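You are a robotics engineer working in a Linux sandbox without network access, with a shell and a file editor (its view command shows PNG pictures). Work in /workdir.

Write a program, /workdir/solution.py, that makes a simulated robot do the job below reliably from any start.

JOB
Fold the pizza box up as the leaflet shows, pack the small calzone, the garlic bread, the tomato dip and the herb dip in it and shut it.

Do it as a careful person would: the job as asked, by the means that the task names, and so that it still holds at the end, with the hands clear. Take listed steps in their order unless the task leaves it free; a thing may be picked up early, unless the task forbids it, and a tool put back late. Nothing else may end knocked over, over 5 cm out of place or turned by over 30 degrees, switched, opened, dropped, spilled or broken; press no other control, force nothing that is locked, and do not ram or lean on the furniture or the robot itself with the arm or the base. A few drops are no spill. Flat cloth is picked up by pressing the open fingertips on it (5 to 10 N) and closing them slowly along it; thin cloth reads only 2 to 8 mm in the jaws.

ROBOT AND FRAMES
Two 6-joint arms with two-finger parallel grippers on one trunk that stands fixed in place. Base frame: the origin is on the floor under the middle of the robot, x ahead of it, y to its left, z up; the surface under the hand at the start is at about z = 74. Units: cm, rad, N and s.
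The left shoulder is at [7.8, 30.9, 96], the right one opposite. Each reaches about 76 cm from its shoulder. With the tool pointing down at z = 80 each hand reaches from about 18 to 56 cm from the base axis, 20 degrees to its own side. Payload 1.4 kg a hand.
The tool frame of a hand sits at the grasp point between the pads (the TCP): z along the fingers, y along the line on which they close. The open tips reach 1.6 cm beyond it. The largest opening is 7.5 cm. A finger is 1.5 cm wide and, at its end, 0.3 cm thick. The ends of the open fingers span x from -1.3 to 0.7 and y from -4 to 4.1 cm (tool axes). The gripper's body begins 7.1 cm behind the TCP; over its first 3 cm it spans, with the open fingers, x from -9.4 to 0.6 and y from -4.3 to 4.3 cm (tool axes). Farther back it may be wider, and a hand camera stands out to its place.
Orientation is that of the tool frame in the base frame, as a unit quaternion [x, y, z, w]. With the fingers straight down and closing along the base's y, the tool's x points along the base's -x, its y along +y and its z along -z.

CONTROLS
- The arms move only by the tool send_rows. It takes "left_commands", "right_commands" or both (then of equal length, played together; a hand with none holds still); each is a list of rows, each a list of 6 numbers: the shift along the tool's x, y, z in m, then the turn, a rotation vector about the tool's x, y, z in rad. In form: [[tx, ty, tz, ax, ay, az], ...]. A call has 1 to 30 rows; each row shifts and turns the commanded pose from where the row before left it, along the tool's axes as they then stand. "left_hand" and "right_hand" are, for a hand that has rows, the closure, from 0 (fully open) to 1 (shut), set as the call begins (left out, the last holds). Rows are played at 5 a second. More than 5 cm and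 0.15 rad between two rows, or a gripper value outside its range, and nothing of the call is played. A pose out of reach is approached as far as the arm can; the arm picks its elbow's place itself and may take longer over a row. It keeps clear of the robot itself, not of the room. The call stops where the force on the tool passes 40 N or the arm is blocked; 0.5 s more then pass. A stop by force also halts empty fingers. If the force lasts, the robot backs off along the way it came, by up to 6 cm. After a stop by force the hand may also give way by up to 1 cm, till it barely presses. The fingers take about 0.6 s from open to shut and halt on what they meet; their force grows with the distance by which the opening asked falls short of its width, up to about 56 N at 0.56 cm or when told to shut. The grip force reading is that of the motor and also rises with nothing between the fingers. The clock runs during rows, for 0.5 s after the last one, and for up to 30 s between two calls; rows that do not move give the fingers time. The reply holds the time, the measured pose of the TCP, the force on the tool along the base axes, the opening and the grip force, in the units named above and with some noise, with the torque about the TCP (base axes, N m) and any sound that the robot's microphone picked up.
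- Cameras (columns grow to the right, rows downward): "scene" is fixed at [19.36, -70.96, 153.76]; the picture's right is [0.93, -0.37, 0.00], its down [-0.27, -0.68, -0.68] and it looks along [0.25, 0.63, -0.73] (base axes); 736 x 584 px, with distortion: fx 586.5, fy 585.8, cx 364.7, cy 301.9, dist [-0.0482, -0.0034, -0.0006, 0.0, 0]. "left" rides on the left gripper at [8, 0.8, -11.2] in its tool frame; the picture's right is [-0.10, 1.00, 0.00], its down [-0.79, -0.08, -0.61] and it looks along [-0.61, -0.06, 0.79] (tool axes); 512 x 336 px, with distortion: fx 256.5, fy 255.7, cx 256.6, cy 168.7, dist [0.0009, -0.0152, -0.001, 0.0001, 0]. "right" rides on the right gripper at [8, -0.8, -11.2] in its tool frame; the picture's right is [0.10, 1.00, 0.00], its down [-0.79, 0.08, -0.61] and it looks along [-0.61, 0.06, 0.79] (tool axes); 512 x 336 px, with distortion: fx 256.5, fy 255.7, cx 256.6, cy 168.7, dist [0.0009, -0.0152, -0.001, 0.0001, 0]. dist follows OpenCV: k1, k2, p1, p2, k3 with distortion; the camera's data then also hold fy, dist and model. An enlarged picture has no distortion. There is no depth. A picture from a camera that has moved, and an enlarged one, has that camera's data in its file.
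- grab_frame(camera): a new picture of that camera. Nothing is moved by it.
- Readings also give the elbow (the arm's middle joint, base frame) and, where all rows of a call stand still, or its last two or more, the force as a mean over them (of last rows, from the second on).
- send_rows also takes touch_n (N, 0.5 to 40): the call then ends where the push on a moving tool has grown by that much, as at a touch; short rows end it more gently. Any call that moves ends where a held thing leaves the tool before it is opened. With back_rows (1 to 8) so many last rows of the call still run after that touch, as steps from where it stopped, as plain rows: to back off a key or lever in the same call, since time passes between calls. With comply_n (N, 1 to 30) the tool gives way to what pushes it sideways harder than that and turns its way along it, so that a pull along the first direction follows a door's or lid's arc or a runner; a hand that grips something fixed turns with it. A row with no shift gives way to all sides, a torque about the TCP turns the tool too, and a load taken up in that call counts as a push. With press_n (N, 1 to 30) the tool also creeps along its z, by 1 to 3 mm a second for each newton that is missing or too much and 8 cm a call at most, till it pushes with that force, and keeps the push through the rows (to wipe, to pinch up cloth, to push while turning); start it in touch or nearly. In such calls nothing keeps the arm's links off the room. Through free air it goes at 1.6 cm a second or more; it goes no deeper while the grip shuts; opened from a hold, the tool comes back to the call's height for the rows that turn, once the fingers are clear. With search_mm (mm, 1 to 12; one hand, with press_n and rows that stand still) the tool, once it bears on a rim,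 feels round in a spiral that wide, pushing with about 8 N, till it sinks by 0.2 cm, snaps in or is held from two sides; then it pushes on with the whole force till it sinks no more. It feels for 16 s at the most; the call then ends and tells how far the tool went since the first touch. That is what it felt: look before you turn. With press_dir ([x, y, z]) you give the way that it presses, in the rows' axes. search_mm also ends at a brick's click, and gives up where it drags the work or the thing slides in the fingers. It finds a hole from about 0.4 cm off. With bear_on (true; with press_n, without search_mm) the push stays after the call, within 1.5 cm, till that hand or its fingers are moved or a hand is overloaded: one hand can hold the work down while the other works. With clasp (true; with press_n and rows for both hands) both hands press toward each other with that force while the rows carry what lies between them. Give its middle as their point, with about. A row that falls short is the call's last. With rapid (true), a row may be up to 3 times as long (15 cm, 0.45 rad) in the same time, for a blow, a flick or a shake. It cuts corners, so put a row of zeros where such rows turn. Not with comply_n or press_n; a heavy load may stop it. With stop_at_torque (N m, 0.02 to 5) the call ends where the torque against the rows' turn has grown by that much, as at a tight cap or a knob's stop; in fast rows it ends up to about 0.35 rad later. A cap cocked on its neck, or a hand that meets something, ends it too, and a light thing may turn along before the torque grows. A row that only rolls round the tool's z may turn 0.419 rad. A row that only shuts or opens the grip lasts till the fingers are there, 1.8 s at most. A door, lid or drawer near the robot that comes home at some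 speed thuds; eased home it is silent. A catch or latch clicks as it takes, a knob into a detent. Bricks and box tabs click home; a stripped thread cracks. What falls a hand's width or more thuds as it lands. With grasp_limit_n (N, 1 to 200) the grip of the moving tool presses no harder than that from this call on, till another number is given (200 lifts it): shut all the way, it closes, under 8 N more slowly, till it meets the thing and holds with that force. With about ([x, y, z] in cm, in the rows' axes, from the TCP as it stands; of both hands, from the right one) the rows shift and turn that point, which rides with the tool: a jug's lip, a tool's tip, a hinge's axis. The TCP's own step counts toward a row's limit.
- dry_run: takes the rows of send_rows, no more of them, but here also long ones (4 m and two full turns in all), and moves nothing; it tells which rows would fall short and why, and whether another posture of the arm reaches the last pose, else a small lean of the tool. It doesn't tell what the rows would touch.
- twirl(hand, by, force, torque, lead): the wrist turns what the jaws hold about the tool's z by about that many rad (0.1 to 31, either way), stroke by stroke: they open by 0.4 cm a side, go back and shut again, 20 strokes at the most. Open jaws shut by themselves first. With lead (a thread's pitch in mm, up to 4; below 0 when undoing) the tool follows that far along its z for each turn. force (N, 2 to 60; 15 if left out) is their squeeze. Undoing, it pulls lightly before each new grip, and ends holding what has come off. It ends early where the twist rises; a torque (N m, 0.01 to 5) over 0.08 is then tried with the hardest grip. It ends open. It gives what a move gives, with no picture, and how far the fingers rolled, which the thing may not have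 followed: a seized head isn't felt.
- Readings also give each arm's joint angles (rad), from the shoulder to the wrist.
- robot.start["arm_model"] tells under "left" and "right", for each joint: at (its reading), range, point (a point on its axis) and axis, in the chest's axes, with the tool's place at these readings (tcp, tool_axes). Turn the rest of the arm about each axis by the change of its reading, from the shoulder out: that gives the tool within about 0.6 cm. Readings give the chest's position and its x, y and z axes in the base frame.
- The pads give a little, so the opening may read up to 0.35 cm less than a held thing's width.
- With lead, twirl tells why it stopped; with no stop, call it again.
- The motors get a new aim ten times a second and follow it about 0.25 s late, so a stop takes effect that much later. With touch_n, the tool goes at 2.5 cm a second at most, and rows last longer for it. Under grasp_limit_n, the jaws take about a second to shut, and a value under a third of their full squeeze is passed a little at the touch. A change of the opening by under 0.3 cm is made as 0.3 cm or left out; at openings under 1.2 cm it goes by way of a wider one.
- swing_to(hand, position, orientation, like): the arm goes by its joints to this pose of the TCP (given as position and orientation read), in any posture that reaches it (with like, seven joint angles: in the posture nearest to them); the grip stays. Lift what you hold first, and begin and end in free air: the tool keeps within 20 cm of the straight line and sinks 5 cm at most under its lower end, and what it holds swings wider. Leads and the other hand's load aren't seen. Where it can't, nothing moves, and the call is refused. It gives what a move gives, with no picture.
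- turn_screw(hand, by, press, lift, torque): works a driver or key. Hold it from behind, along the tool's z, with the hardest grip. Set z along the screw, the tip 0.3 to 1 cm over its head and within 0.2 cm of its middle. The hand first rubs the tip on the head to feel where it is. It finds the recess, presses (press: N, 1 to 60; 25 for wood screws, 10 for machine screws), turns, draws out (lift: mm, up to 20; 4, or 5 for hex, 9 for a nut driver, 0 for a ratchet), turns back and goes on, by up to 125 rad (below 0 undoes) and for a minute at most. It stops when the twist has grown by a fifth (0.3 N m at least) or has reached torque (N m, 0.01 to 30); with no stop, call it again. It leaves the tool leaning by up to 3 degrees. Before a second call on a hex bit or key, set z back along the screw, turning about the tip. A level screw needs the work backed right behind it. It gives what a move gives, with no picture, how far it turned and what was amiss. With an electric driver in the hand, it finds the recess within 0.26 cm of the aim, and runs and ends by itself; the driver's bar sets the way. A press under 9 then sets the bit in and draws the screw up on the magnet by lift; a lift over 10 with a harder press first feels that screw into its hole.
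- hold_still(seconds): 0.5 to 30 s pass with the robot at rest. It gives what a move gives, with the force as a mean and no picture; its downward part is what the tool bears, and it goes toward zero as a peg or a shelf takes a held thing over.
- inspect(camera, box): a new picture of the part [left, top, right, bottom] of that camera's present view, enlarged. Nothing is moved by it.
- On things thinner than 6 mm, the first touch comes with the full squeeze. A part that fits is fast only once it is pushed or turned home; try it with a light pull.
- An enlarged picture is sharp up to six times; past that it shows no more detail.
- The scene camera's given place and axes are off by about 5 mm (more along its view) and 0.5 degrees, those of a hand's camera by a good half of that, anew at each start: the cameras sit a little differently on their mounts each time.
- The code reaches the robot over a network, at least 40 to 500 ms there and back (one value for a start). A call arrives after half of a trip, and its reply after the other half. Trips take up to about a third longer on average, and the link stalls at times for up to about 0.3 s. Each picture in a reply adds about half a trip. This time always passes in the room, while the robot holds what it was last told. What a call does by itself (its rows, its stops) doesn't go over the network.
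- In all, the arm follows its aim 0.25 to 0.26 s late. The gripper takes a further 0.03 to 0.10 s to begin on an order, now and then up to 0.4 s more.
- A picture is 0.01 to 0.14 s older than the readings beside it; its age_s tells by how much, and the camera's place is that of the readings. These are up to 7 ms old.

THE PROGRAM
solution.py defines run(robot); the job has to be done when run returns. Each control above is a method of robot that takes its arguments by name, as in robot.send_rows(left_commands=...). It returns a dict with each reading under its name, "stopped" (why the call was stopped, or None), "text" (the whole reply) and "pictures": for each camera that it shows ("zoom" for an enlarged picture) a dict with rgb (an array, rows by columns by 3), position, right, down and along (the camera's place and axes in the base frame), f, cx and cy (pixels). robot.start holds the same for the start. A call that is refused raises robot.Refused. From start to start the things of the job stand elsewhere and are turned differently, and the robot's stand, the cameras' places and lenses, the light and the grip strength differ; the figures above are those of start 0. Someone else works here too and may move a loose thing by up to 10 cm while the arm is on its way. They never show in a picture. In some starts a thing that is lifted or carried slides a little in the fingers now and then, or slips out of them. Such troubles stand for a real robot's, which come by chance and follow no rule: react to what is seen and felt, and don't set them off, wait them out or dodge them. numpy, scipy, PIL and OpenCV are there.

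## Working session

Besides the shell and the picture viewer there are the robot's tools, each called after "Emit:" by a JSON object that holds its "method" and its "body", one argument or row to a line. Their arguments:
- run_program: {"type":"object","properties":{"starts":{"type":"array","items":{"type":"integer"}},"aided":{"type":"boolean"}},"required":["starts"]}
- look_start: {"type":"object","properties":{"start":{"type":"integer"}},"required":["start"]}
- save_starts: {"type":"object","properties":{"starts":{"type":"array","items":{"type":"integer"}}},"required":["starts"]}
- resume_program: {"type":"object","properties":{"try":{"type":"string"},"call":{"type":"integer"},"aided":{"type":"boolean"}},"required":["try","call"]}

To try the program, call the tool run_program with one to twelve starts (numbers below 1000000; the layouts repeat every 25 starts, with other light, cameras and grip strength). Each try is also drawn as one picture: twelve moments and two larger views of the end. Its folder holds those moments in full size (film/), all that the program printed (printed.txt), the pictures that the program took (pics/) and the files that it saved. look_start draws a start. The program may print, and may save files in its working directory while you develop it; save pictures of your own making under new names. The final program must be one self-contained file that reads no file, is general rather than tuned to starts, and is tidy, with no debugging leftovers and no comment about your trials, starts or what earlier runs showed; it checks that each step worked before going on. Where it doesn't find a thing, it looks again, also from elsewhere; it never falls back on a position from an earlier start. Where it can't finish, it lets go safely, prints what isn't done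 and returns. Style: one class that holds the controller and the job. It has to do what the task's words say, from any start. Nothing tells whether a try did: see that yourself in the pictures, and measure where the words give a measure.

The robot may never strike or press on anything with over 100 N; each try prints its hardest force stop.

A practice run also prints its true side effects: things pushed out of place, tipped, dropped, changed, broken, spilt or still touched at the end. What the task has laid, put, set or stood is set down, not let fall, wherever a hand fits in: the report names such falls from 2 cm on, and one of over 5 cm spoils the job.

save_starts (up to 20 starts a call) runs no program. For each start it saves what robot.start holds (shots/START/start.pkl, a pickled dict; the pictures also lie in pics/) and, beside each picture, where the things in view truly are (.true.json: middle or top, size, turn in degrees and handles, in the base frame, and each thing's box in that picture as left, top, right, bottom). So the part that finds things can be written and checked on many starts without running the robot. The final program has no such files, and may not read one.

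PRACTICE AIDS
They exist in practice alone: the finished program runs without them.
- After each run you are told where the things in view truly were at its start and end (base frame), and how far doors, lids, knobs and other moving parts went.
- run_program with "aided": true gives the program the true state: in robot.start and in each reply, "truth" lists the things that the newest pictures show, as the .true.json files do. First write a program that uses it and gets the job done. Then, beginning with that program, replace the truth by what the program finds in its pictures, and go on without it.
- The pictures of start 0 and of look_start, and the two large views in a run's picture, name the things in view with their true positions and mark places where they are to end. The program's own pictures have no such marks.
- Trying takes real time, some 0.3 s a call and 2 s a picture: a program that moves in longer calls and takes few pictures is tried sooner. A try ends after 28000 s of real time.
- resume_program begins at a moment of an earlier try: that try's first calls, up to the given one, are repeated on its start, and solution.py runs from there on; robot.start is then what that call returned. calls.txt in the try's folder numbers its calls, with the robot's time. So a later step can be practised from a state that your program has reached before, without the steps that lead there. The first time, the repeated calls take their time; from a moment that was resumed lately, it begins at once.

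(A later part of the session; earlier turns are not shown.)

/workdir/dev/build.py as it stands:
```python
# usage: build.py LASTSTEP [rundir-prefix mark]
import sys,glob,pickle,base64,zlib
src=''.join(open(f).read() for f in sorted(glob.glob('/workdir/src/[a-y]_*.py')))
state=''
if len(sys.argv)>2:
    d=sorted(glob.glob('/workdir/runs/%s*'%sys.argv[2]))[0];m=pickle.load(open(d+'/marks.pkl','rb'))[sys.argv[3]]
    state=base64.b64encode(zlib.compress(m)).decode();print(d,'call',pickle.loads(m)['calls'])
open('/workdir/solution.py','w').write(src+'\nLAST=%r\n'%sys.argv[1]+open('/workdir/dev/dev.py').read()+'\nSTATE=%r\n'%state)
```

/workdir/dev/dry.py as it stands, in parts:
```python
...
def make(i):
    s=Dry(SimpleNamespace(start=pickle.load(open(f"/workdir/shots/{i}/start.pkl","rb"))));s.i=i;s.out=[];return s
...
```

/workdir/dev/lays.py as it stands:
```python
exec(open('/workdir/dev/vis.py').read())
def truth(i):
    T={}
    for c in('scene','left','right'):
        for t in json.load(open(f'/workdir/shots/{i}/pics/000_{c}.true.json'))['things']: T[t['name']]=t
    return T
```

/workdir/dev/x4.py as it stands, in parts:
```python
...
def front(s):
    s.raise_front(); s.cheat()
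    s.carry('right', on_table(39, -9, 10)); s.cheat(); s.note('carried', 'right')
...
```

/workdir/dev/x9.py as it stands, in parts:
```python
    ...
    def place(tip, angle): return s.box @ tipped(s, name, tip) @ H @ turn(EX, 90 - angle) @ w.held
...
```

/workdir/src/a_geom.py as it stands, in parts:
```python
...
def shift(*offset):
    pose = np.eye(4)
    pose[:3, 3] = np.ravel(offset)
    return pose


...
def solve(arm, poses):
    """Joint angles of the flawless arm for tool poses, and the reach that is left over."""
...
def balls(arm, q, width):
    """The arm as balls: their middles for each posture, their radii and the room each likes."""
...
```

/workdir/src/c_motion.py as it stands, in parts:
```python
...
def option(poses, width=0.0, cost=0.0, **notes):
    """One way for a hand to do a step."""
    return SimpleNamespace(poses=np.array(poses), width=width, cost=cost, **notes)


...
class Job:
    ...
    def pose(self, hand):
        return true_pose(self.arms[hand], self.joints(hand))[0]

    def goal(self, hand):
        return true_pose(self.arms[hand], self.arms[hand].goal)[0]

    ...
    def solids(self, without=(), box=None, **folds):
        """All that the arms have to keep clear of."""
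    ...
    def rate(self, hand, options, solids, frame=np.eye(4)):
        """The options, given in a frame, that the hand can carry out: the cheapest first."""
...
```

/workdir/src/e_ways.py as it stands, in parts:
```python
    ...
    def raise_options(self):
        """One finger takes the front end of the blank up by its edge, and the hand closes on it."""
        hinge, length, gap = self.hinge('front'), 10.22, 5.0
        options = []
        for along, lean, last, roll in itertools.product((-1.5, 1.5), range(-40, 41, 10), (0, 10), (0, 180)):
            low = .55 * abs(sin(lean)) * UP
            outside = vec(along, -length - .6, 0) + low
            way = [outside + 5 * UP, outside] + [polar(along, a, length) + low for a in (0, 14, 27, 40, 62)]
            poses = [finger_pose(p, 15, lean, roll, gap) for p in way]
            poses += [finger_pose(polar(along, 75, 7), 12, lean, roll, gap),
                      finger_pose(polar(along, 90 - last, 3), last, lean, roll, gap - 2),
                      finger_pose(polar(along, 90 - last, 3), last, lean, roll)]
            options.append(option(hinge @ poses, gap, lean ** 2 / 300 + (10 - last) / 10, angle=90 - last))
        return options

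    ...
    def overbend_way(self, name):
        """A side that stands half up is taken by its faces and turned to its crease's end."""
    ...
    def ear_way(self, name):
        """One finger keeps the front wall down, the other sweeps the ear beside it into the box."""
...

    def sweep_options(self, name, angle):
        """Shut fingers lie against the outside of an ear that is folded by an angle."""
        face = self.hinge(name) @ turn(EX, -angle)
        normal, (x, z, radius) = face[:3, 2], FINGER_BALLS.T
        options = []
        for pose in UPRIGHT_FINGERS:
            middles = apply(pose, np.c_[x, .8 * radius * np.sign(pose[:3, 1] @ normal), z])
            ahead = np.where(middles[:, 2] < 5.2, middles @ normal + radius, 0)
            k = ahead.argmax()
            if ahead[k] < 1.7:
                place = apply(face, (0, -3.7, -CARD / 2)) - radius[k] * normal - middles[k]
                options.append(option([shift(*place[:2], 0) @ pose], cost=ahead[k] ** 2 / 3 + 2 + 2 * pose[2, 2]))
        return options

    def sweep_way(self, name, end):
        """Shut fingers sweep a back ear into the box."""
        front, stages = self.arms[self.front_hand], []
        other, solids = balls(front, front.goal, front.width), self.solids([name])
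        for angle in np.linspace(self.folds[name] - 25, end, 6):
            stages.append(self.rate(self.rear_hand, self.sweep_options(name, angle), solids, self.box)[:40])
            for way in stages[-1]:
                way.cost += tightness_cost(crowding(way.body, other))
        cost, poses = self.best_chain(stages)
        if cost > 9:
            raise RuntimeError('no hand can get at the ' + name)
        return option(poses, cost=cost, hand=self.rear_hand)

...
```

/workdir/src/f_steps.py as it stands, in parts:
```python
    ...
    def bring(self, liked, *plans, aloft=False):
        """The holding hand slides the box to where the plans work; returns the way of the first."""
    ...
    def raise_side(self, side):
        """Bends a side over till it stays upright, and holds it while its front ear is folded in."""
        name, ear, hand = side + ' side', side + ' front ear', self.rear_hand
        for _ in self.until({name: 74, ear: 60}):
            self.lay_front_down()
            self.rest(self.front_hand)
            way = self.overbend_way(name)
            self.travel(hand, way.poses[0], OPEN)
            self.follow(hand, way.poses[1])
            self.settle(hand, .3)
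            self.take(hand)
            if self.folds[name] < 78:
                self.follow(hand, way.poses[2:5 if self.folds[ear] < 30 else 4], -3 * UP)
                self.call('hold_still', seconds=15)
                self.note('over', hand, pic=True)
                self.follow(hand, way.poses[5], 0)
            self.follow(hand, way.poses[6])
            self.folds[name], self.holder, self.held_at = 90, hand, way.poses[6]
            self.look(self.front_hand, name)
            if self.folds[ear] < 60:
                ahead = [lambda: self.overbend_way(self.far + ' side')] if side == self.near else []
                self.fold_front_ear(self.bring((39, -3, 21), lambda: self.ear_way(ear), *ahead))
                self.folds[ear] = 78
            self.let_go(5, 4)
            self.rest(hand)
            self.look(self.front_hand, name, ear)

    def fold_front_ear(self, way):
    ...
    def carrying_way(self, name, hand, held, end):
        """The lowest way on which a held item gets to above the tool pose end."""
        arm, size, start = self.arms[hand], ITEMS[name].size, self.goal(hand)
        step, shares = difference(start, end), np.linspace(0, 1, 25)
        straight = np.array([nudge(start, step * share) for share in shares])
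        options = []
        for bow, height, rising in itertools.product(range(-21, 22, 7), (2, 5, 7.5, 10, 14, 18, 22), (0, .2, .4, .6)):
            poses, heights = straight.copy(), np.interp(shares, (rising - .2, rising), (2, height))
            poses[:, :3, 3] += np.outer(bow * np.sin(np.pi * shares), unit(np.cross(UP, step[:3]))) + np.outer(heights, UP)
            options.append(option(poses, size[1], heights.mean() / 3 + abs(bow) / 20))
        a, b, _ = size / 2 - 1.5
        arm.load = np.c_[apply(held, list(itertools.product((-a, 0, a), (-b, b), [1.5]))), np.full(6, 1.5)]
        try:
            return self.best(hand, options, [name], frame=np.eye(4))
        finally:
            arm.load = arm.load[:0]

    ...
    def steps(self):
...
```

```bash
cd /workdir && sed -n '15,29p;135,179p' dev/old_steps2.py; grep -h "front wall\|choose\|---" runs/03[1-6]*/log.txt | head -20
```

```text
    def raise_options(self):
        """One finger takes the front end of the blank up by its edge, and the hand closes on it."""
        hinge, length = self.hinge('front'), 10.22
        options = []
        for along, lean, last, roll in itertools.product((-1.5, 1.5), range(-20, 21, 10), (0, 10), (0, 180)):
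            low = .55 * abs(sin(lean)) * UP
            outside = vec(along, -length - .6, 0) + low
            way = [outside + 5 * UP, outside] + [polar(along, a, length) + low for a in LIFT]
            poses = [finger_pose(p, 15, lean, roll, GAP) for p in way]
            poses += [finger_pose(polar(along, 75, 7), 12, lean, roll, GAP),
                      finger_pose(polar(along, 90 - last, 3), last, lean, roll, GAP - 2),
                      finger_pose(polar(along, 90 - last, 3), last, lean, roll)]
            options.append(option(hinge @ poses, GAP, lean ** 2 / 300 + (10 - last) / 10))
        return options

    def raise_front(self):
        hand = self.front_hand
        points = itertools.product((-3, 0, 3), (0, 4))
        hold, work = self.choose(
            'the front wall',
            self.rate(self.rear_hand, self.press_options(points), self.solids(), self.box),
            self.rate(hand, self.raise_options(), self.solids(FRONT), self.box))
        self.rest(hand)
        self.press(hold)
        inward = self.box[:3, 1]
        over, planted, at_edge = work.poses[:3]
        for attempt in range(4):
            self.travel(hand, over, work.width)
            self.follow(hand, shift(0, 0, .9) @ planted)
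            self.settle(hand)
            for loosening in (True, False):
                self.follow(hand, planted, -3 * UP, pace=.3)
                self.follow(hand, at_edge, 5 * inward - 3 * UP, pace=.15)
                if loosening:
                    self.call('grab_frame', camera=hand)
                    self.follow(hand, [shift(0, 0, z) @ at_edge for z in (1.6, .6)], 5 * inward, pace=.5)
                    self.follow(hand, shift(0, 0, .6) @ planted, 0, pace=.3)
            self.follow(hand, work.poses[3:6], 5 * inward, pace=.8)
            self.note('lifted', hand)
            self.follow(hand, work.poses[6:-1], 2 * inward)
            self.note('upright', hand)
            if self.grip(hand, 0, rows=3) > .1:
                break
            self.push(hand, 0)
            self.folds['front'] = 20
        else:
            raise RuntimeError('the front wall does not come up')
        self.folds['front'] = np.degrees(np.arccos(work.poses[-1, :3, 2] @ inward))
        self.follow(hand, work.poses[-1], 0)
        self.lift_off(hold)
        self.note('pinched', hand)
        self.rest(hold.hand)

    def carry(self, hand, target):
        """Slides the box, which the hand holds by a wall, to another place."""
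        grasp = np.linalg.inv(self.box) @ self.pose(hand)
        self.follow(hand, target @ grasp, 0, pace=1)
        self.settle(hand, .3)
        self.box = target

--- right side 20 right 0.9084529467748526 -6 -10
--- left side 2 left 3.36588100972614 6 -40
    hold, work = self.choose('the ' + name, holds, works)
  File "solution.py", line 908, in choose
    t = time.time(); h, w = Job.choose(s, what, holds, works)
  File "solution.py", line 718, in choose
--- right side 20 right 0.9084529467748526 -6 -10
--- left side 5 left 1.3964608834493883 0 -30
plan the front wall 138 12 hold 0.9 work 0.1 crowd -0.16
    raise RuntimeError('the front wall does not come up')
RuntimeError: the front wall does not come up
plan the front wall 142 12 hold 0.9 work 0.1 crowd -0.16
plan the front wall 140 12 hold 0.9 work 0.0 crowd -0.16
--- left side 6 1.4418254771177526 -3 -30
--- right side 10 0.41818534664512264 6 10
```

```bash
cd /workdir && export OMP_NUM_THREADS=1 OPENBLAS_NUM_THREADS=1 && python3 - <<'E'
p='src/e_ways.py';s=open(p).read()
s=s.replace("""            options.append(option(hinge @ poses, gap, lean ** 2 / 300 + (10 - last) / 10, angle=90 - last))""","""            outward = -lean * np.sign(self.box[0, 0])
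            options.append(option(hinge @ poses, gap, (outward - 10) ** 2 / 150 + (10 - last) / 10, angle=90 - last))""")
open(p,'w').write(s)
E
cat > /tmp/t.py <<'E'
exec(open('/workdir/dev/dry.py').read())
import sys
def go(i):
    s=make(i)
    try:
        for w,st in s.steps(): st()
    except Exception:
        tb=sys.exc_info()[2];F={}
        while tb: F[tb.tb_frame.f_code.co_name]=tb.tb_frame.f_locals;tb=tb.tb_next
        print(i,*s.out,list(F))
        return s,F
    print(i,*s.out);return s,{}
E
cp /tmp/t.py dev/dbg.py
cat >> /tmp/t.py <<'E'
s,F=go(0)
if 'travel' in F:
    L=F['travel'];print(L['at_ends'],L['nodes'][:2],L['ends'],s.goal('right'),F['sweep']['name'])
s,F=go(12)
L=F['carrying_way'];print(L['name'],L['start'],L['end'])
a=s.arms[L['hand']]
for z in (0,2,5,7.5,10): q,sp=solve(a,[shift(0,0,z)@L['start'],shift(0,0,z)@L['end']]);print(z,q,sp)
E
python3 /tmp/t.py
```

```text
0 he z5 to z5 39,-9,10:2.5 42,-9,2:4.3 39,-9,10:1.4 39,-3,21:1.0 39,-3,21:1.0 ['go', 'fold_back_ears', 'sweep', 'travel']
[-0.47  0.99] [[-0.28 -0.11  2.05  1.09  1.44 -0.88]
 [ 1.09  0.92  1.34  1.41  1.63 -0.63]] [[[-0.81  0.57  0.14 28.77]
  [ 0.56  0.82 -0.1  37.65]
  [-0.17  0.   -0.98 94.58]
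  [ 0.    0.    0.    1.  ]]

 [[ 0.2   0.96 -0.18 23.51]
  [ 0.88 -0.09  0.47  4.38]
  [ 0.43 -0.25 -0.87 82.29]
  [ 0.    0.    0.    1.  ]]] [[-0.16 -0.99  0.   40.79]
 [-0.99  0.16  0.   -7.67]
 [-0.   -0.   -1.   75.87]
 [ 0.    0.    0.    1.  ]] left back ear
12 42,-12,14:2.8 44,-12,2:2.8 42,-12,14:2.0 42,-10,13:3.1 42,-10,13:2.2 42,-10,12:1.9 42,-10,12:1.4 43,-12,19:1.4 43,-17,19:0.0 44,-20,17:0.8 43,-10,13:0.6 43,-12,13:0.8 ['go', 'pack', 'move_item', 'carrying_way', 'best']
calzone [[-0.87 -0.5  -0.   41.87]
 [-0.5   0.87 -0.   38.25]
 [-0.   -0.   -1.   77.3 ]
 [ 0.    0.    0.    1.  ]] [[-0.22  0.97  0.06 38.35]
 [ 0.94  0.22 -0.25 -9.63]
 [-0.26 -0.   -0.97 76.43]
 [ 0.    0.    0.    1.  ]]
0 [[-0.26  0.75  1.65  0.74  1.57  0.27]
 [ 0.89  1.08  1.03  0.79  1.46 -0.44]] [12.23  4.  ]
2 [[-0.26  0.71  1.63  0.8   1.57  0.27]
 [ 0.89  1.05  1.01  0.85  1.46 -0.44]] [11.91  3.75]
5 [[-0.26  0.66  1.59  0.9   1.57  0.27]
 [ 0.89  1.02  0.95  0.94  1.46 -0.44]] [11.24  3.24]
7.5 [[-0.26  0.62  1.54  0.98  1.57  0.27]
 [ 0.89  1.    0.89  1.02  1.46 -0.44]] [10.53  2.67]
10 [[-0.26  0.59  1.49  1.07  1.57  0.27]
 [ 0.89  1.    0.8   1.11  1.46 -0.44]] [9.68 1.98]
```

```bash
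cd /workdir && export OMP_NUM_THREADS=1 OPENBLAS_NUM_THREADS=1 && python3 - <<'E'
p='src/e_ways.py';s=open(p).read()
s=s.replace("""                options.append(option([shift(*place[:2], 0) @ pose], cost=ahead[k] ** 2 / 3 + 2 + 2 * pose[2, 2]))""","""                options.append(option([shift(*place[:2], z) @ pose for z in heights],
                                      cost=ahead[k] ** 2 / 3 + 2 + 2 * pose[2, 2]))""")
s=s.replace("def sweep_options(self, name, angle):","def sweep_options(self, name, angle, heights):")
s=s.replace("""    def sweep_way(self, name, end):""","""    def sweep_way(self, name, end, alone=False):""")
s=s.replace("""balls(front, front.goal, front.width), self.solids([name])
        for angle in np.linspace(self.folds[name] - 25, end, 6):
            stages.append(self.rate(self.rear_hand, self.sweep_options(name, angle), solids, self.box)[:40])
""","""balls(front, front.parked if alone else front.goal, front.width), self.solids([name])
        for angle in np.linspace(self.folds[name] - 25, end, 6):
            options = self.sweep_options(name, angle, (0, 5) if len(stages) < 2 else (0,))
            stages.append(self.rate(self.rear_hand, options, solids, self.box)[:40])
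""")
open(p,'w').write(s)
p='src/f_steps.py';s=open(p).read()
s=s.replace("""                ahead = [lambda: self.overbend_way(self.far + ' side')] if side == self.near else []
                self.fold_front_ear(self.bring((39, -3, 21), lambda: self.ear_way(ear), *ahead))
""","""                ahead = {self.near: lambda: self.overbend_way(self.far + ' side'),
                         self.far: lambda: self.sweep_way(self.near + ' back ear', 115, alone=True)}
                self.fold_front_ear(self.bring((39, -3, 21), lambda: self.ear_way(ear), ahead[side]))
""")
s=s.replace("""np.interp(shares, (rising - .2, rising), (2, height))""","""np.interp(
                shares, (rising - .2, rising, .61, 1), (2, height, height, min(height, 7.5)))""")
open(p,'w').write(s)
E
(python3 dev/dry.py 0 1 2 3 4 5 6 7 8 9 10 11 12 > /tmp/a.txt &  python3 dev/dry.py 13 14 15 16 17 18 19 20 21 22 23 24 > /tmp/b.txt; wait); cat /tmp/a.txt /tmp/b.txt
```

```text
0 he z5 to z5 39,-9,10:2.5 42,-9,2:4.3 39,-9,10:1.4 39,-3,21:1.0 40,-3,13:2.1 39,-3,20:0.8 39,-3,20:0.3 43,-12,19:1.4 43,-17,19:0.0 44,-20,17:0.8 40,-12,13:0.4 40,-12,13:0.6 ca z12 ga z12 to z10 he z10 17s
1 42,-9,14:2.5 44,-14,6:3.6 39,-9,10:1.4 39,-3,21:1.0 42,-3,21:2.0 39,-3,20:0.8 39,-3,20:0.3 43,-12,19:1.4 43,-17,19:0.0 44,-20,17:0.8 40,-12,13:0.4 40,-12,13:0.6 ca z21 ga z17 to z10 he z10 17s
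2 to z5 42,-12,14:2.8 44,-12,2:2.8 36,-9,6:3.7 39,-6,21:2.2 39,-8,13:3.1 39,-6,20:0.9 39,-6,20:0.4 43,-12,19:1.4 43,-17,19:0.0 44,-20,17:0.8 40,-12,13:0.4 40,-12,13:0.6 ca z13 ga z13 to z10 he z10 20s
3 to z5 39,-9,10:2.5 44,-9,-6:3.2 39,-9,10:1.4 39,-3,21:1.0 40,-3,13:2.1 39,-3,20:0.8 39,-3,20:0.3 43,-12,19:1.4 43,-17,19:0.0 44,-20,17:0.8 40,-12,13:0.4 40,-12,13:0.6 ca z12 FAIL pack move_item move_item carrying_way best RuntimeError: the left hand cannot get at its work 15s
4 to z5 39,-9,10:2.5 44,-9,-6:3.2 39,-9,10:1.4 39,-3,21:1.0 40,-3,13:2.1 39,-3,20:0.8 39,-3,20:0.3 43,-12,19:1.4 43,-17,19:0.0 44,-20,17:0.8 40,-12,13:0.4 40,-12,13:0.6 ca z17 ga z12 to z10 he z11 18s
5 he z5 to z5 42,-9,14:2.5 44,-9,2:2.8 39,-9,10:1.4 39,-3,21:1.0 40,-3,13:2.1 39,-3,20:0.8 39,-3,20:0.3 43,-12,19:1.4 43,-17,19:0.0 44,-20,17:0.8 40,-12,13:0.4 40,-12,13:0.6 ca z17 ga z12 to z10 he z10 21s
6 to z8 39,-9,10:2.0 FAIL start_sides bring best_place there is no place for the box where the hands can work on it 5s
7 he z5 42,-9,14:2.5 44,-9,2:2.8 39,-9,10:1.4 39,-3,21:1.0 40,-3,13:2.1 39,-3,20:0.8 39,-3,20:0.3 43,-12,19:1.4 43,-17,19:0.0 44,-20,17:0.8 40,-12,13:0.4 40,-12,13:0.6 ca z12 ga z14 to z10 he z10 18s
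8 he z5 42,-9,14:2.5 44,-9,2:2.8 42,-9,14:1.8 42,-3,13:1.8 42,-3,13:2.2 42,-3,12:1.0 42,-3,12:0.9 43,-12,19:1.4 43,-17,19:0.0 44,-20,17:0.8 43,-10,13:0.6 43,-12,13:0.8 FAIL pack move_item move_item best RuntimeError: the left hand cannot get at its work 12s
9 he z5 to z5 42,-9,14:2.5 44,-9,2:2.8 39,-9,10:1.4 39,-3,21:1.0 40,-3,13:2.1 39,-3,20:0.8 39,-3,20:0.3 43,-12,19:1.4 43,-17,19:0.0 44,-20,17:0.8 40,-12,13:0.4 40,-12,13:0.6 FAIL pack move_item move_item best RuntimeError: the left hand cannot get at its work 15s
10 he z5 to z5 39,-9,10:2.5 44,-9,-6:3.2 39,-9,10:1.4 39,-3,21:1.0 40,-3,13:2.1 39,-3,20:0.8 39,-3,20:0.3 43,-12,19:1.4 43,-17,19:0.0 44,-20,17:0.8 40,-12,13:0.4 40,-12,13:0.6 FAIL pack move_item move_item best RuntimeError: the left hand cannot get at its work 15s
11 to z5 he z5 42,-9,14:2.5 44,-9,2:2.8 39,-9,10:1.4 39,-3,21:1.0 40,-3,13:2.1 39,-3,20:0.8 39,-3,20:0.3 43,-12,19:1.4 43,-17,19:0.0 44,-20,17:0.8 40,-12,13:0.4 40,-12,13:0.6 ca z21 ga z12 to z10 he z10 16s
12 42,-12,14:2.8 44,-12,2:2.8 42,-12,14:2.0 42,-10,13:3.1 42,-10,13:2.8 42,-10,12:1.9 42,-10,12:1.4 43,-12,19:1.4 43,-17,19:0.0 44,-20,17:0.8 43,-10,13:0.6 43,-12,13:0.8 ca z21 ga z13 to z10 FAIL pack move_item move_item pick best RuntimeError: the right hand cannot get at its work 17s
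13 he z5 to z4 42,-9,14:2.5 44,-9,2:2.8 39,-9,10:1.4 39,-3,21:1.0 40,-3,13:2.1 39,-3,20:0.8 39,-3,20:0.3 43,-12,19:1.4 43,-17,19:0.0 44,-20,17:0.8 40,-12,13:0.4 40,-12,13:0.6 ca z17 ga z12 to z10 he z10 19s
14 to z5 he z5 42,-9,14:2.5 44,-9,2:2.8 39,-9,10:1.4 39,-3,21:1.0 40,-3,13:2.1 39,-3,20:0.8 39,-3,20:0.3 43,-12,19:1.4 43,-17,19:0.0 44,-20,17:0.8 40,-12,13:0.4 40,-12,13:0.6 ca z17 ga z13 to z10 he z10 20s
15 he z5 42,-9,14:2.5 44,-9,2:2.8 39,-9,2:3.5 42,-0,21:1.6 42,-3,21:2.0 42,-3,20:1.1 42,-3,20:0.6 43,-12,19:1.4 43,-17,19:0.0 44,-20,17:0.8 40,-12,5:0.4 40,-12,5:0.8 FAIL pack move_item move_item best RuntimeError: the left hand cannot get at its work 14s
16 to z5 45,-9,22:4.0 44,-9,6:2.4 39,-9,2:3.5 42,-0,21:1.6 42,-3,21:2.0 42,-3,20:1.1 42,-3,20:0.6 43,-12,19:1.4 43,-17,19:0.0 44,-20,17:0.8 40,-12,5:0.4 40,-12,5:0.8 FAIL pack move_item move_item best RuntimeError: the left hand cannot get at its work 14s
17 he z5 42,-9,14:2.5 44,-9,2:2.8 39,-9,10:1.4 40,-3,21:1.0 42,-3,21:2.0 39,-6,12:1.2 39,-6,12:0.7 43,-12,19:1.4 43,-17,19:0.0 44,-20,17:0.8 40,-12,13:0.4 40,-12,13:0.6 ca z21 ga z14 to z10 he z10 20s
18 40,-16,10:3.4 44,-16,-2:4.1 39,-16,14:2.3 42,-13,29:3.2 42,-13,29:4.8 40,-13,24:2.0 40,-13,24:1.5 37,-22,3:4.3 43,-17,19:0.0 44,-20,17:0.8 40,-12,13:0.4 40,-12,13:0.6 ca z21 ga z21 to z10 he z11 19s
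19 42,-9,6:4.3 42,-9,2:3.7 42,-9,6:3.5 45,-0,21:3.5 44,-3,17:2.3 45,-6,20:1.4 45,-6,20:1.4 43,-14,11:1.5 43,-17,15:0.2 44,-20,17:0.8 43,-10,13:0.6 43,-12,13:0.8 ca z21 ga z17 to z10 he z10 18s
20 he z5 42,-16,14:3.6 44,-16,2:3.5 39,-16,14:2.3 39,-13,21:2.7 40,-13,25:3.3 FAIL fold_back_ears sweep travel RuntimeError: the left hand finds no way 12s
21 he z5 to z5 42,-9,14:2.5 44,-9,2:2.8 39,-9,10:1.4 39,-3,21:1.0 40,-3,13:2.1 39,-3,20:0.8 39,-3,20:0.3 43,-12,19:1.4 43,-17,19:0.0 44,-20,17:0.8 40,-12,13:0.4 40,-12,13:0.6 FAIL pack move_item move_item pick best RuntimeError: the left hand cannot get at its work 14s
22 45,9,158:4.0 44,9,174:2.4 42,9,170:3.0 44,3,159:1.9 44,3,163:2.3 44,3,160:0.9 44,3,160:1.1 43,12,161:1.4 43,17,161:0.0 44,18,163:0.9 43,10,167:0.6 43,12,167:0.8 ca z10 ga z10 to z17 he z12 19s
23 he z5 to z5 39,-9,10:2.5 44,-9,-6:3.2 39,-9,10:1.4 39,-3,21:1.0 40,-3,13:2.1 39,-3,20:0.8 39,-3,20:0.3 43,-12,19:1.4 43,-17,19:0.0 44,-20,17:0.8 40,-12,13:0.4 40,-12,13:0.6 ca z21 ga z10 to z10 he z10 15s
24 to z5 he z5 42,-9,14:2.5 44,-9,2:2.8 39,-9,10:1.4 39,-3,21:1.0 40,-3,13:2.1 39,-3,20:0.8 39,-3,20:0.3 43,-12,19:1.4 43,-17,19:0.0 44,-20,17:0.8 40,-12,13:0.4 40,-12,13:0.6 ca z17 ga z10 to z10 he z10 19s
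```

```bash
cd /workdir
python3 dev/build.py shut
```

```text
(no output)
```

Emit:
{"method": "run_program", "body": {
  "starts": [0,1,5,7,19,22],
  "aided": true
}}

```text
start 0: the program ran to its end; ended at 543 s after 429 calls; force stops 0; side effects: pz box left side is still touched; picture: runs/065_start0/film.png
truly, at the start (base frame, cm): pizza box middle [47.5, -14.2, 74.1], turned -1.0 degrees; small calzone middle [54.0, 33.8, 76.5], turned 142.0 degrees; pizza box inside top [47.5, -14.0, 74.3], turned -1.0 degrees; garlic bread middle [43.7, 42.0, 76.2], turned 142.0 degrees; tomato dip middle [33.7, -41.8, 75.5], turned -107.0 degrees; herb dip middle [56.1, -43.2, 75.5], turned 125.0 degrees; serving board middle [49.4, 37.6, 74.5], turned 52.0 degrees; pizza box left side middle [35.4, -13.9, 74.1], turned to 0.0 degrees (shut 90.0, open 0.0); pizza box left front ear middle [35.1, -26.7, 74.1], turned to -0.0 degrees (shut 90.0, open 0.0); pizza box left back ear middle [35.7, -1.3, 74.1], turned to 0.0 degrees (shut 90.0, open 0.0); pizza box lid flap middle [48.4, 22.2, 74.1], turned to 0.0 degrees (shut 90.0, open 0.0); pizza box front wall middle [47.2, -26.8, 74.1], turned to -0.0 degrees (shut 90.0, open 0.0); pizza box back wall middle [47.8, -1.6, 74.1], turned to -0.0 degrees (shut 90.0, open 0.0); pizza box wall top middle [47.1, -29.6, 74.1], turned to -0.0 degrees (shut 90.0, open 0.0); pizza box inner wall middle [47.1, -32.4, 74.1], turned to 0.0 degrees (shut 90.0, open 0.0); pizza box left lid wing middle [37.0, 11.1, 74.1], turned to 0.0 degrees (shut 90.0, open 0.0)
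truly, at the end (base frame, cm): pizza box middle [39.3, -8.7, 74.3], turned 8.0 degrees; small calzone middle [54.0, 33.8, 76.5], turned 142.0 degrees; pizza box inside top [39.3, -8.5, 74.4], turned 8.0 degrees; garlic bread middle [43.7, 42.0, 76.2], turned 142.0 degrees; tomato dip middle [40.4, -51.0, 75.5], turned -107.0 degrees; herb dip middle [50.5, -51.4, 75.5], turned 125.0 degrees; pizza box left side middle [29.8, -10.1, 76.8], turned to 90.2 degrees (shut 90.0, open 0.0); pizza box left back ear middle [27.8, 2.3, 76.9], turned to -5.4 degrees (shut 90.0, open 0.0); pizza box left front ear middle [30.8, -22.7, 76.6], turned to -14.5 degrees (shut 90.0, open 0.0); pizza box back wall middle [37.6, 3.8, 74.4], turned to -1.2 degrees (shut 90.0, open 0.0); pizza box front wall middle [41.1, -21.1, 74.7], turned to 13.5 degrees (shut 90.0, open 0.0); pizza box wall top middle [41.5, -23.8, 75.3], turned to -0.5 degrees (shut 90.0, open 0.0); pizza box inner wall middle [41.8, -26.5, 75.9], turned to 0.4 degrees (shut 90.0, open 0.0); pizza box right side middle [50.7, -7.1, 75.9], turned to 41.5 degrees (shut 90.0, open 0.0); pizza box right back ear middle [48.9, 5.4, 76.1], turned to 1.2 degrees (shut 90.0, open 0.0); pizza box left lid wing middle [24.8, 14.6, 74.3], turned to 0.5 degrees (shut 90.0, open 0.0)
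truly, parts that move: pizza box left side turns from 90 (shut) to 0 (open) degrees: 0 at the start, 0 to 143.2 on the way, 90.2 at the end; pizza box left front ear turns from 90 (shut) to 0 (open) degrees: -0 at the start, -33.9 to 1.3 on the way, -14.5 at the end; pizza box left back ear turns from 90 (shut) to 0 (open) degrees: 0 at the start, -16.5 to 1.2 on the way, -5.4 at the end; pizza box lid flap turns from 90 (shut) to 0 (open) degrees: 0 at the start, 0 to 0 on the way, 0 at the end; pizza box front wall turns from 90 (shut) to 0 (open) degrees: -0 at the start, -0 to 82.2 on the way, 13.5 at the end; pizza box back wall turns from 90 (shut) to 0 (open) degrees: -0 at the start, -1.9 to 7.3 on the way, -1.2 at the end; pizza box wall top turns from 90 (shut) to 0 (open) degrees: -0 at the start, -1.7 to 9.4 on the way, -0.5 at the end; pizza box inner wall turns from 90 (shut) to 0 (open) degrees: 0 at the start, -1.3 to 8.2 on the way, 0.4 at the end

start 1: the program ran to its end; ended at 397 s after 328 calls; force stops 0; side effects: pz box left side is still touched; picture: runs/065_start1/film.png
truly, at the start (base frame, cm): pizza box middle [37.4, -19.0, 74.1], turned 6.0 degrees; small calzone middle [44.8, 43.3, 76.5], turned -58.0 degrees; pizza box inside top [37.4, -18.9, 74.3], turned 6.0 degrees; garlic bread middle [51.7, 32.0, 76.2], turned -58.0 degrees; tomato dip middle [28.6, -45.9, 75.5], turned -108.0 degrees; herb dip middle [46.2, -45.3, 75.5], turned -21.0 degrees; pizza box left side middle [25.3, -20.3, 74.1], turned to 0.0 degrees (shut 90.0, open 0.0); pizza box front wall middle [38.7, -31.6, 74.1], turned to -0.0 degrees (shut 90.0, open 0.0); pizza box left front ear middle [26.6, -33.0, 74.1], turned to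 -0.0 degrees (shut 90.0, open 0.0); serving board middle [47.9, 38.1, 74.5], turned -148.0 degrees; pizza box wall top middle [39.0, -34.4, 74.1], turned to -0.0 degrees (shut 90.0, open 0.0); pizza box back wall middle [36.1, -6.5, 74.1], turned to -0.0 degrees (shut 90.0, open 0.0); pizza box left back ear middle [24.1, -7.8, 74.1], turned to 0.0 degrees (shut 90.0, open 0.0); pizza box inner wall middle [39.2, -37.1, 74.1], turned to 0.0 degrees (shut 90.0, open 0.0); pizza box right side middle [49.4, -17.8, 74.1], turned to 0.0 degrees (shut 90.0, open 0.0); pizza box right front ear middle [50.7, -30.5, 74.1], turned to -0.0 degrees (shut 90.0, open 0.0)
truly, at the end (base frame, cm): pizza box middle [38.2, -3.1, 74.2], turned 21.0 degrees; small calzone middle [44.8, 43.3, 76.5], turned -58.0 degrees; pizza box inside top [38.2, -2.9, 74.4], turned 21.0 degrees; garlic bread middle [51.7, 32.0, 76.2], turned -58.0 degrees; tomato dip middle [28.6, -45.9, 75.5], turned -108.0 degrees; herb dip middle [46.2, -45.3, 75.5], turned -21.0 degrees; pizza box left side middle [29.2, -6.6, 76.7], turned to 89.7 degrees (shut 90.0, open 0.0); pizza box left back ear middle [24.5, 5.1, 76.8], turned to -5.4 degrees (shut 90.0, open 0.0); pizza box left front ear middle [33.1, -18.6, 76.6], turned to -15.1 degrees (shut 90.0, open 0.0); pizza box back wall middle [33.7, 8.7, 74.3], turned to -0.8 degrees (shut 90.0, open 0.0); pizza box front wall middle [42.7, -14.8, 74.7], turned to 13.8 degrees (shut 90.0, open 0.0); pizza box wall top middle [43.7, -17.3, 75.4], turned to -0.5 degrees (shut 90.0, open 0.0); pizza box inner wall middle [44.7, -19.8, 76.0], turned to 0.4 degrees (shut 90.0, open 0.0); pizza box right side middle [49.0, 1.0, 75.9], turned to 41.9 degrees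 (shut 90.0, open 0.0); pizza box right back ear middle [44.4, 12.7, 76.0], turned to 1.1 degrees (shut 90.0, open 0.0); pizza box left lid wing middle [18.8, 16.3, 74.2], turned to 0.5 degrees (shut 90.0, open 0.0)
truly, parts that move: pizza box left side turns from 90 (shut) to 0 (open) degrees: 0 at the start, 0 to 143.3 on the way, 89.7 at the end; pizza box front wall turns from 90 (shut) to 0 (open) degrees: -0 at the start, -0 to 82.8 on the way, 13.8 at the end; pizza box left front ear turns from 90 (shut) to 0 (open) degrees: -0 at the start, -36 to 0.6 on the way, -15.1 at the end; pizza box wall top turns from 90 (shut) to 0 (open) degrees: -0 at the start, -1.7 to 9.3 on the way, -0.5 at the end; pizza box back wall turns from 90 (shut) to 0 (open) degrees: -0 at the start, -1.5 to 7.7 on the way, -0.8 at the end; pizza box left back ear turns from 90 (shut) to 0 (open) degrees: 0 at the start, -16.6 to 0.7 on the way, -5.4 at the end; pizza box inner wall turns from 90 (shut) to 0 (open) degrees: 0 at the start, -1.4 to 8.1 on the way, 0.4 at the end; pizza box right side turns from 90 (shut) to 0 (open) degrees: 0 at the start, 0 to 78.2 on the way, 41.9 at the end

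start 5: the program ran to its end; ended at 516 s after 363 calls; force stops 0; side effects: pz box front is still touched; pz box roll is still touched; picture: runs/065_start5/film.png
truly, at the start (base frame, cm): pizza box middle [38.5, 6.8, 74.1], turned -3.0 degrees; small calzone middle [50.0, 50.9, 76.5], turned 171.0 degrees; pizza box inside top [38.5, 7.0, 74.3], turned -3.0 degrees; garlic bread middle [37.0, 53.0, 76.2], turned 171.0 degrees; tomato dip middle [33.5, -21.3, 75.5], turned 140.0 degrees; herb dip middle [44.8, -21.6, 75.5], turned 49.0 degrees; pizza box left front ear middle [25.7, -5.2, 74.1], turned to -0.0 degrees (shut 90.0, open 0.0); pizza box left back ear middle [27.1, 20.0, 74.1], turned to 0.0 degrees (shut 90.0, open 0.0); pizza box back wall middle [39.2, 19.4, 74.1], turned to -0.0 degrees (shut 90.0, open 0.0); pizza box left side middle [26.4, 7.5, 74.1], turned to 0.0 degrees (shut 90.0, open 0.0); pizza box left lid wing middle [28.8, 32.5, 74.1], turned to 0.0 degrees (shut 90.0, open 0.0); pizza box lid middle [39.9, 31.5, 74.1], turned to 0.0 degrees (shut 90.0, open 0.0); pizza box front wall middle [37.8, -5.8, 74.1], turned to -0.0 degrees (shut 90.0, open 0.0); pizza box wall top middle [37.7, -8.6, 74.1], turned to -0.0 degrees (shut 90.0, open 0.0); pizza box inner wall middle [37.5, -11.3, 74.1], turned to 0.0 degrees (shut 90.0, open 0.0); pizza box right back ear middle [51.3, 18.7, 74.1], turned to 0.0 degrees (shut 90.0, open 0.0)
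truly, at the end (base frame, cm): pizza box middle [42.2, -10.7, 74.6], turned -3.0 degrees; pizza box inside top [42.2, -10.5, 74.7], turned -3.0 degrees; herb dip middle [43.3, -51.9, 75.5], turned 50.0 degrees; pizza box wall top middle [41.6, -21.9, 79.9], turned to 1.0 degrees (shut 90.0, open 0.0); pizza box front wall middle [41.7, -21.3, 77.1], turned to 77.3 degrees (shut 90.0, open 0.0); pizza box inner wall middle [41.5, -22.3, 82.6], turned to 1.1 degrees (shut 90.0, open 0.0); pizza box left front ear middle [29.9, -22.8, 75.9], turned to -9.6 degrees (shut 90.0, open 0.0); pizza box left side middle [30.8, -10.1, 76.0], turned to 44.2 degrees (shut 90.0, open 0.0); pizza box right front ear middle [53.5, -23.8, 76.2], turned to -10.8 degrees (shut 90.0, open 0.0); pizza box right side middle [53.7, -11.1, 76.4], turned to 40.8 degrees (shut 90.0, open 0.0); pizza box left back ear middle [31.4, 2.4, 75.8], turned to 1.3 degrees (shut 90.0, open 0.0); pizza box back wall middle [42.8, 2.0, 74.4], turned to 1.3 degrees (shut 90.0, open 0.0); pizza box right back ear middle [54.2, 1.4, 76.2], turned to 1.3 degrees (shut 90.0, open 0.0); pizza box left lid wing middle [32.2, 14.9, 74.2], turned to 0.5 degrees (shut 90.0, open 0.0); pizza box lid middle [43.3, 14.0, 74.4], turned to -0.0 degrees (shut 90.0, open 0.0); pizza box right lid wing middle [54.4, 13.9, 74.8], turned to 1.4 degrees (shut 90.0, open 0.0)
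truly, parts that move: pizza box left front ear turns from 90 (shut) to 0 (open) degrees: -0 at the start, -33.2 to 0.8 on the way, -9.6 at the end; pizza box left back ear turns from 90 (shut) to 0 (open) degrees: 0 at the start, 0 to 1.4 on the way, 1.3 at the end; pizza box back wall turns from 90 (shut) to 0 (open) degrees: -0 at the start, -1.5 to 8.4 on the way, 1.3 at the end; pizza box left side turns from 90 (shut) to 0 (open) degrees: 0 at the start, 0 to 79.3 on the way, 44.2 at the end; pizza box left lid wing turns from 90 (shut) to 0 (open) degrees: 0 at the start, 0 to 0.5 on the way, 0.5 at the end; pizza box lid turns from 90 (shut) to 0 (open) degrees: 0 at the start, -0.7 to 2.2 on the way, -0 at the end; pizza box front wall turns from 90 (shut) to 0 (open) degrees: -0 at the start, -0 to 82.4 on the way, 77.3 at the end; pizza box wall top turns from 90 (shut) to 0 (open) degrees: -0 at the start, -1.6 to 9.5 on the way, 1 at the end

start 7: the program ran to its end; ended at 51 s after 37 calls; force stops 0; side effects: none; picture: runs/065_start7/film.png
truly, at the start (base frame, cm): pizza box middle [43.0, -11.2, 74.1], turned 19.0 degrees; small calzone middle [54.9, 40.9, 76.5], turned 138.0 degrees; pizza box inside top [43.0, -11.0, 74.3], turned 19.0 degrees; garlic bread middle [45.1, 49.8, 76.2], turned 138.0 degrees; tomato dip middle [31.5, -45.4, 75.5], turned -85.0 degrees; herb dip middle [56.1, -38.4, 75.5], turned -61.0 degrees; pizza box left side middle [31.6, -15.2, 74.1], turned to 0.0 degrees (shut 90.0, open 0.0); pizza box left front ear middle [35.8, -27.2, 74.1], turned to -0.0 degrees (shut 90.0, open 0.0); pizza box front wall middle [47.2, -23.1, 74.1], turned to -0.0 degrees (shut 90.0, open 0.0); pizza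 box wall top middle [48.1, -25.7, 74.1], turned to -0.0 degrees (shut 90.0, open 0.0); pizza box left back ear middle [27.4, -3.3, 74.1], turned to 0.0 degrees (shut 90.0, open 0.0); serving board middle [50.5, 45.0, 74.5], turned 48.0 degrees; pizza box back wall middle [38.8, 0.7, 74.1], turned to -0.0 degrees (shut 90.0, open 0.0); pizza box inner wall middle [49.0, -28.3, 74.1], turned to 0.0 degrees (shut 90.0, open 0.0); pizza box right side middle [54.5, -7.2, 74.1], turned to 0.0 degrees (shut 90.0, open 0.0); pizza box right front ear middle [58.7, -19.2, 74.1], turned to -0.0 degrees (shut 90.0, open 0.0)
truly, at the end (base frame, cm): pizza box middle [43.0, -11.2, 74.1], turned 19.0 degrees; small calzone middle [54.9, 40.9, 76.5], turned 138.0 degrees; pizza box inside top [43.0, -11.0, 74.3], turned 19.0 degrees; garlic bread middle [45.1, 49.8, 76.2], turned 138.0 degrees; tomato dip middle [31.5, -45.4, 75.5], turned -85.0 degrees; herb dip middle [56.1, -38.4, 75.5], turned -61.0 degrees; pizza box left back ear middle [27.4, -3.3, 74.1], turned to 0.0 degrees (shut 90.0, open 0.0); pizza box back wall middle [38.8, 0.7, 74.1], turned to -0.0 degrees (shut 90.0, open 0.0); pizza box left lid wing middle [24.2, 8.8, 74.1], turned to 0.0 degrees (shut 90.0, open 0.0); pizza box left side middle [31.6, -15.2, 74.1], turned to 0.0 degrees (shut 90.0, open 0.0); pizza box lid middle [34.8, 12.1, 74.1], turned to 0.0 degrees (shut 90.0, open 0.0); pizza box right back ear middle [50.3, 4.7, 74.1], turned to 0.0 degrees (shut 90.0, open 0.0); pizza box right lid wing middle [45.2, 16.1, 74.1], turned to 0.0 degrees (shut 90.0, open 0.0); pizza box right side middle [54.5, -7.2, 74.1], turned to 0.0 degrees (shut 90.0, open 0.0); pizza box left front ear middle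 [35.8, -27.2, 74.1], turned to -0.0 degrees (shut 90.0, open 0.0); pizza box front wall middle [47.2, -23.1, 74.1], turned to -0.0 degrees (shut 90.0, open 0.0)
truly, parts that move: pizza box left side turns from 90 (shut) to 0 (open) degrees: 0 at the start, 0 to 0 on the way, 0 at the end; pizza box left front ear turns from 90 (shut) to 0 (open) degrees: -0 at the start, -0 to -0 on the way, -0 at the end; pizza box front wall turns from 90 (shut) to 0 (open) degrees: -0 at the start, -0 to -0 on the way, -0 at the end; pizza box wall top turns from 90 (shut) to 0 (open) degrees: -0 at the start, -0 to -0 on the way, -0 at the end; pizza box left back ear turns from 90 (shut) to 0 (open) degrees: 0 at the start, 0 to 0 on the way, 0 at the end; pizza box back wall turns from 90 (shut) to 0 (open) degrees: -0 at the start, -0 to -0 on the way, -0 at the end; pizza box inner wall turns from 90 (shut) to 0 (open) degrees: 0 at the start, 0 to 0 on the way, 0 at the end; pizza box right side turns from 90 (shut) to 0 (open) degrees: 0 at the start, 0 to 0 on the way, 0 at the end

start 19: the program ran to its end; ended at 361 s after 263 calls; force stops 0; side effects: pz box front is still touched; pz box roll is still touched; picture: runs/065_start19/film.png
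truly, at the start (base frame, cm): pizza box middle [50.5, -18.0, 74.1], turned 6.0 degrees; small calzone middle [55.3, 47.6, 76.5], turned -83.0 degrees; pizza box inside top [50.4, -17.9, 74.3], turned 6.0 degrees; garlic bread middle [56.8, 34.4, 76.2], turned -83.0 degrees; tomato dip middle [41.4, -53.7, 75.5], turned -66.0 degrees; herb dip middle [51.1, -47.0, 75.5], turned -86.0 degrees; pizza box left side middle [38.4, -19.2, 74.1], turned to 0.0 degrees (shut 90.0, open 0.0); pizza box left front ear middle [39.6, -31.9, 74.1], turned to -0.0 degrees (shut 90.0, open 0.0); pizza box left back ear middle [37.2, -6.7, 74.1], turned to 0.0 degrees (shut 90.0, open 0.0); pizza box front wall middle [51.7, -30.6, 74.1], turned to -0.0 degrees (shut 90.0, open 0.0); pizza box wall top middle [51.9, -33.4, 74.1], turned to -0.0 degrees (shut 90.0, open 0.0); pizza box inner wall middle [52.2, -36.1, 74.1], turned to 0.0 degrees (shut 90.0, open 0.0); pizza box back wall middle [49.2, -5.5, 74.1], turned to -0.0 degrees (shut 90.0, open 0.0); pizza box left lid wing middle [37.0, 5.8, 74.1], turned to 0.0 degrees (shut 90.0, open 0.0); serving board middle [55.9, 41.6, 74.5], turned -173.0 degrees; pizza box right side middle [62.5, -16.9, 74.1], turned to 0.0 degrees (shut 90.0, open 0.0)
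truly, at the end (base frame, cm): pizza box middle [43.3, -9.5, 74.5], turned 4.0 degrees; pizza box inside top [43.3, -9.3, 74.6], turned 4.0 degrees; garlic bread middle [56.8, 34.4, 76.2], turned -83.0 degrees; tomato dip middle [41.4, -53.7, 75.5], turned -66.0 degrees; herb dip middle [51.1, -47.0, 75.5], turned -86.0 degrees; pizza box wall top middle [44.1, -20.7, 79.9], turned to -0.5 degrees (shut 90.0, open 0.0); pizza box front wall middle [44.0, -20.1, 77.2], turned to 77.4 degrees (shut 90.0, open 0.0); pizza box inner wall middle [44.1, -21.2, 82.6], turned to -1.0 degrees (shut 90.0, open 0.0); pizza box left front ear middle [32.3, -22.9, 76.0], turned to -13.7 degrees (shut 90.0, open 0.0); pizza box left back ear middle [31.1, 2.3, 75.8], turned to 1.2 degrees (shut 90.0, open 0.0); pizza box right front ear middle [55.9, -21.3, 76.2], turned to -10.6 degrees (shut 90.0, open 0.0); pizza box left side middle [31.9, -10.3, 76.1], turned to 42.9 degrees (shut 90.0, open 0.0); pizza box back wall middle [42.4, 3.1, 74.2], turned to 1.3 degrees (shut 90.0, open 0.0); pizza box right side middle [54.7, -8.7, 76.3], turned to 44.5 degrees (shut 90.0, open 0.0); pizza box left lid wing middle [30.5, 14.7, 74.2], turned to 0.3 degrees (shut 90.0, open 0.0); pizza box lid middle [41.6, 15.1, 74.2], turned to 0.3 degrees (shut 90.0, open 0.0)
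truly, parts that move: pizza box left side turns from 90 (shut) to 0 (open) degrees: 0 at the start, 0 to 79 on the way, 42.9 at the end; pizza box left front ear turns from 90 (shut) to 0 (open) degrees: -0 at the start, -33.9 to -0 on the way, -13.7 at the end; pizza box left back ear turns from 90 (shut) to 0 (open) degrees: 0 at the start, 0 to 1.3 on the way, 1.2 at the end; pizza box front wall turns from 90 (shut) to 0 (open) degrees: -0 at the start, -0 to 82.9 on the way, 77.4 at the end; pizza box wall top turns from 90 (shut) to 0 (open) degrees: -0 at the start, -1.6 to 10.4 on the way, -0.5 at the end; pizza box inner wall turns from 90 (shut) to 0 (open) degrees: 0 at the start, -1.2 to 9.2 on the way, -1 at the end; pizza box back wall turns from 90 (shut) to 0 (open) degrees: -0 at the start, -0 to 6.3 on the way, 1.3 at the end; pizza box left lid wing turns from 90 (shut) to 0 (open) degrees: 0 at the start, 0 to 0.3 on the way, 0.3 at the end

start 22: the program ran to its end; ended at 466 s after 372 calls; force stops 0; side effects: none; picture: runs/065_start22/film.png
truly, at the start (base frame, cm): pizza box middle [48.7, 4.6, 74.1], turned 142.0 degrees; small calzone middle [54.6, 37.1, 76.5], turned 62.0 degrees; pizza box inside top [48.6, 4.4, 74.3], turned 142.0 degrees; garlic bread middle [60.9, 48.8, 76.2], turned 62.0 degrees; tomato dip middle [46.3, -49.3, 75.5], turned -44.0 degrees; herb dip middle [62.3, -42.2, 75.5], turned 79.0 degrees; pizza box right side middle [39.1, 12.0, 74.1], turned to 0.0 degrees (shut 90.0, open 0.0); pizza box right front ear middle [47.0, 22.0, 74.1], turned to 0.0 degrees (shut 90.0, open 0.0); pizza box right back ear middle [31.4, 2.1, 74.1], turned to 0.0 degrees (shut 90.0, open 0.0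); pizza box front wall middle [56.4, 14.5, 74.1], turned to -0.0 degrees (shut 90.0, open 0.0); pizza box wall top middle [58.1, 16.7, 74.1], turned to -0.0 degrees (shut 90.0, open 0.0); pizza box back wall middle [40.9, -5.4, 74.1], turned to -0.0 degrees (shut 90.0, open 0.0); pizza box inner wall middle [59.8, 18.9, 74.1], turned to 0.0 degrees (shut 90.0, open 0.0); pizza box lid flap middle [26.3, -24.1, 74.1], turned to 0.0 degrees (shut 90.0, open 0.0); pizza box right lid wing middle [24.5, -8.4, 74.1], turned to 0.0 degrees (shut 90.0, open 0.0); pizza box left side middle [58.2, -2.9, 74.1], turned to 0.0 degrees (shut 90.0, open 0.0)
truly, at the end (base frame, cm): pizza box middle [42.4, 8.2, 74.3], turned 171.0 degrees; small calzone middle [54.6, 37.1, 76.5], turned 62.0 degrees; pizza box inside top [42.4, 8.0, 74.5], turned 171.0 degrees; garlic bread middle [60.9, 48.8, 76.2], turned 62.0 degrees; tomato dip middle [46.3, -49.3, 75.5], turned -44.0 degrees; herb dip middle [49.3, -61.0, 75.5], turned 80.0 degrees; pizza box inner wall middle [44.8, 23.9, 80.1], turned to 0.6 degrees (shut 90.0, open 0.0); pizza box right front ear middle [32.7, 22.5, 75.9], turned to -9.3 degrees (shut 90.0, open 0.0); pizza box wall top middle [44.5, 22.0, 78.1], turned to 1.4 degrees (shut 90.0, open 0.0); pizza box front wall middle [44.2, 20.0, 76.2], turned to 42.6 degrees (shut 90.0, open 0.0); pizza box lid flap middle [37.0, -27.8, 74.2], turned to 0.0 degrees (shut 90.0, open 0.0); pizza box right side middle [31.1, 9.8, 76.0], turned to 42.9 degrees (shut 90.0, open 0.0); pizza box left front ear middle [55.9, 19.0, 75.9], turned to -6.7 degrees (shut 90.0, open 0.0); serving board middle [57.5, 42.4, 74.5], turned -28.0 degrees; pizza box right lid wing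 middle [27.7, -15.0, 74.2], turned to 0.0 degrees (shut 90.0, open 0.0); pizza box lid middle [38.7, -16.3, 74.1], turned to 0.1 degrees (shut 90.0, open 0.0)
truly, parts that move: pizza box right side turns from 90 (shut) to 0 (open) degrees: 0 at the start, 0 to 78.8 on the way, 42.9 at the end; pizza box right front ear turns from 90 (shut) to 0 (open) degrees: 0 at the start, -30.1 to 0.3 on the way, -9.3 at the end; pizza box right back ear turns from 90 (shut) to 0 (open) degrees: 0 at the start, 0 to 0.1 on the way, 0.1 at the end; pizza box front wall turns from 90 (shut) to 0 (open) degrees: -0 at the start, -0 to 80.1 on the way, 42.6 at the end; pizza box wall top turns from 90 (shut) to 0 (open) degrees: -0 at the start, -0 to 10.4 on the way, 1.4 at the end; pizza box back wall turns from 90 (shut) to 0 (open) degrees: -0 at the start, -3.7 to 6.1 on the way, 0.9 at the end; pizza box inner wall turns from 90 (shut) to 0 (open) degrees: 0 at the start, -1.6 to 9.2 on the way, 0.6 at the end; pizza box lid flap turns from 90 (shut) to 0 (open) degrees: 0 at the start, 0 to 0 on the way, 0 at the end
```

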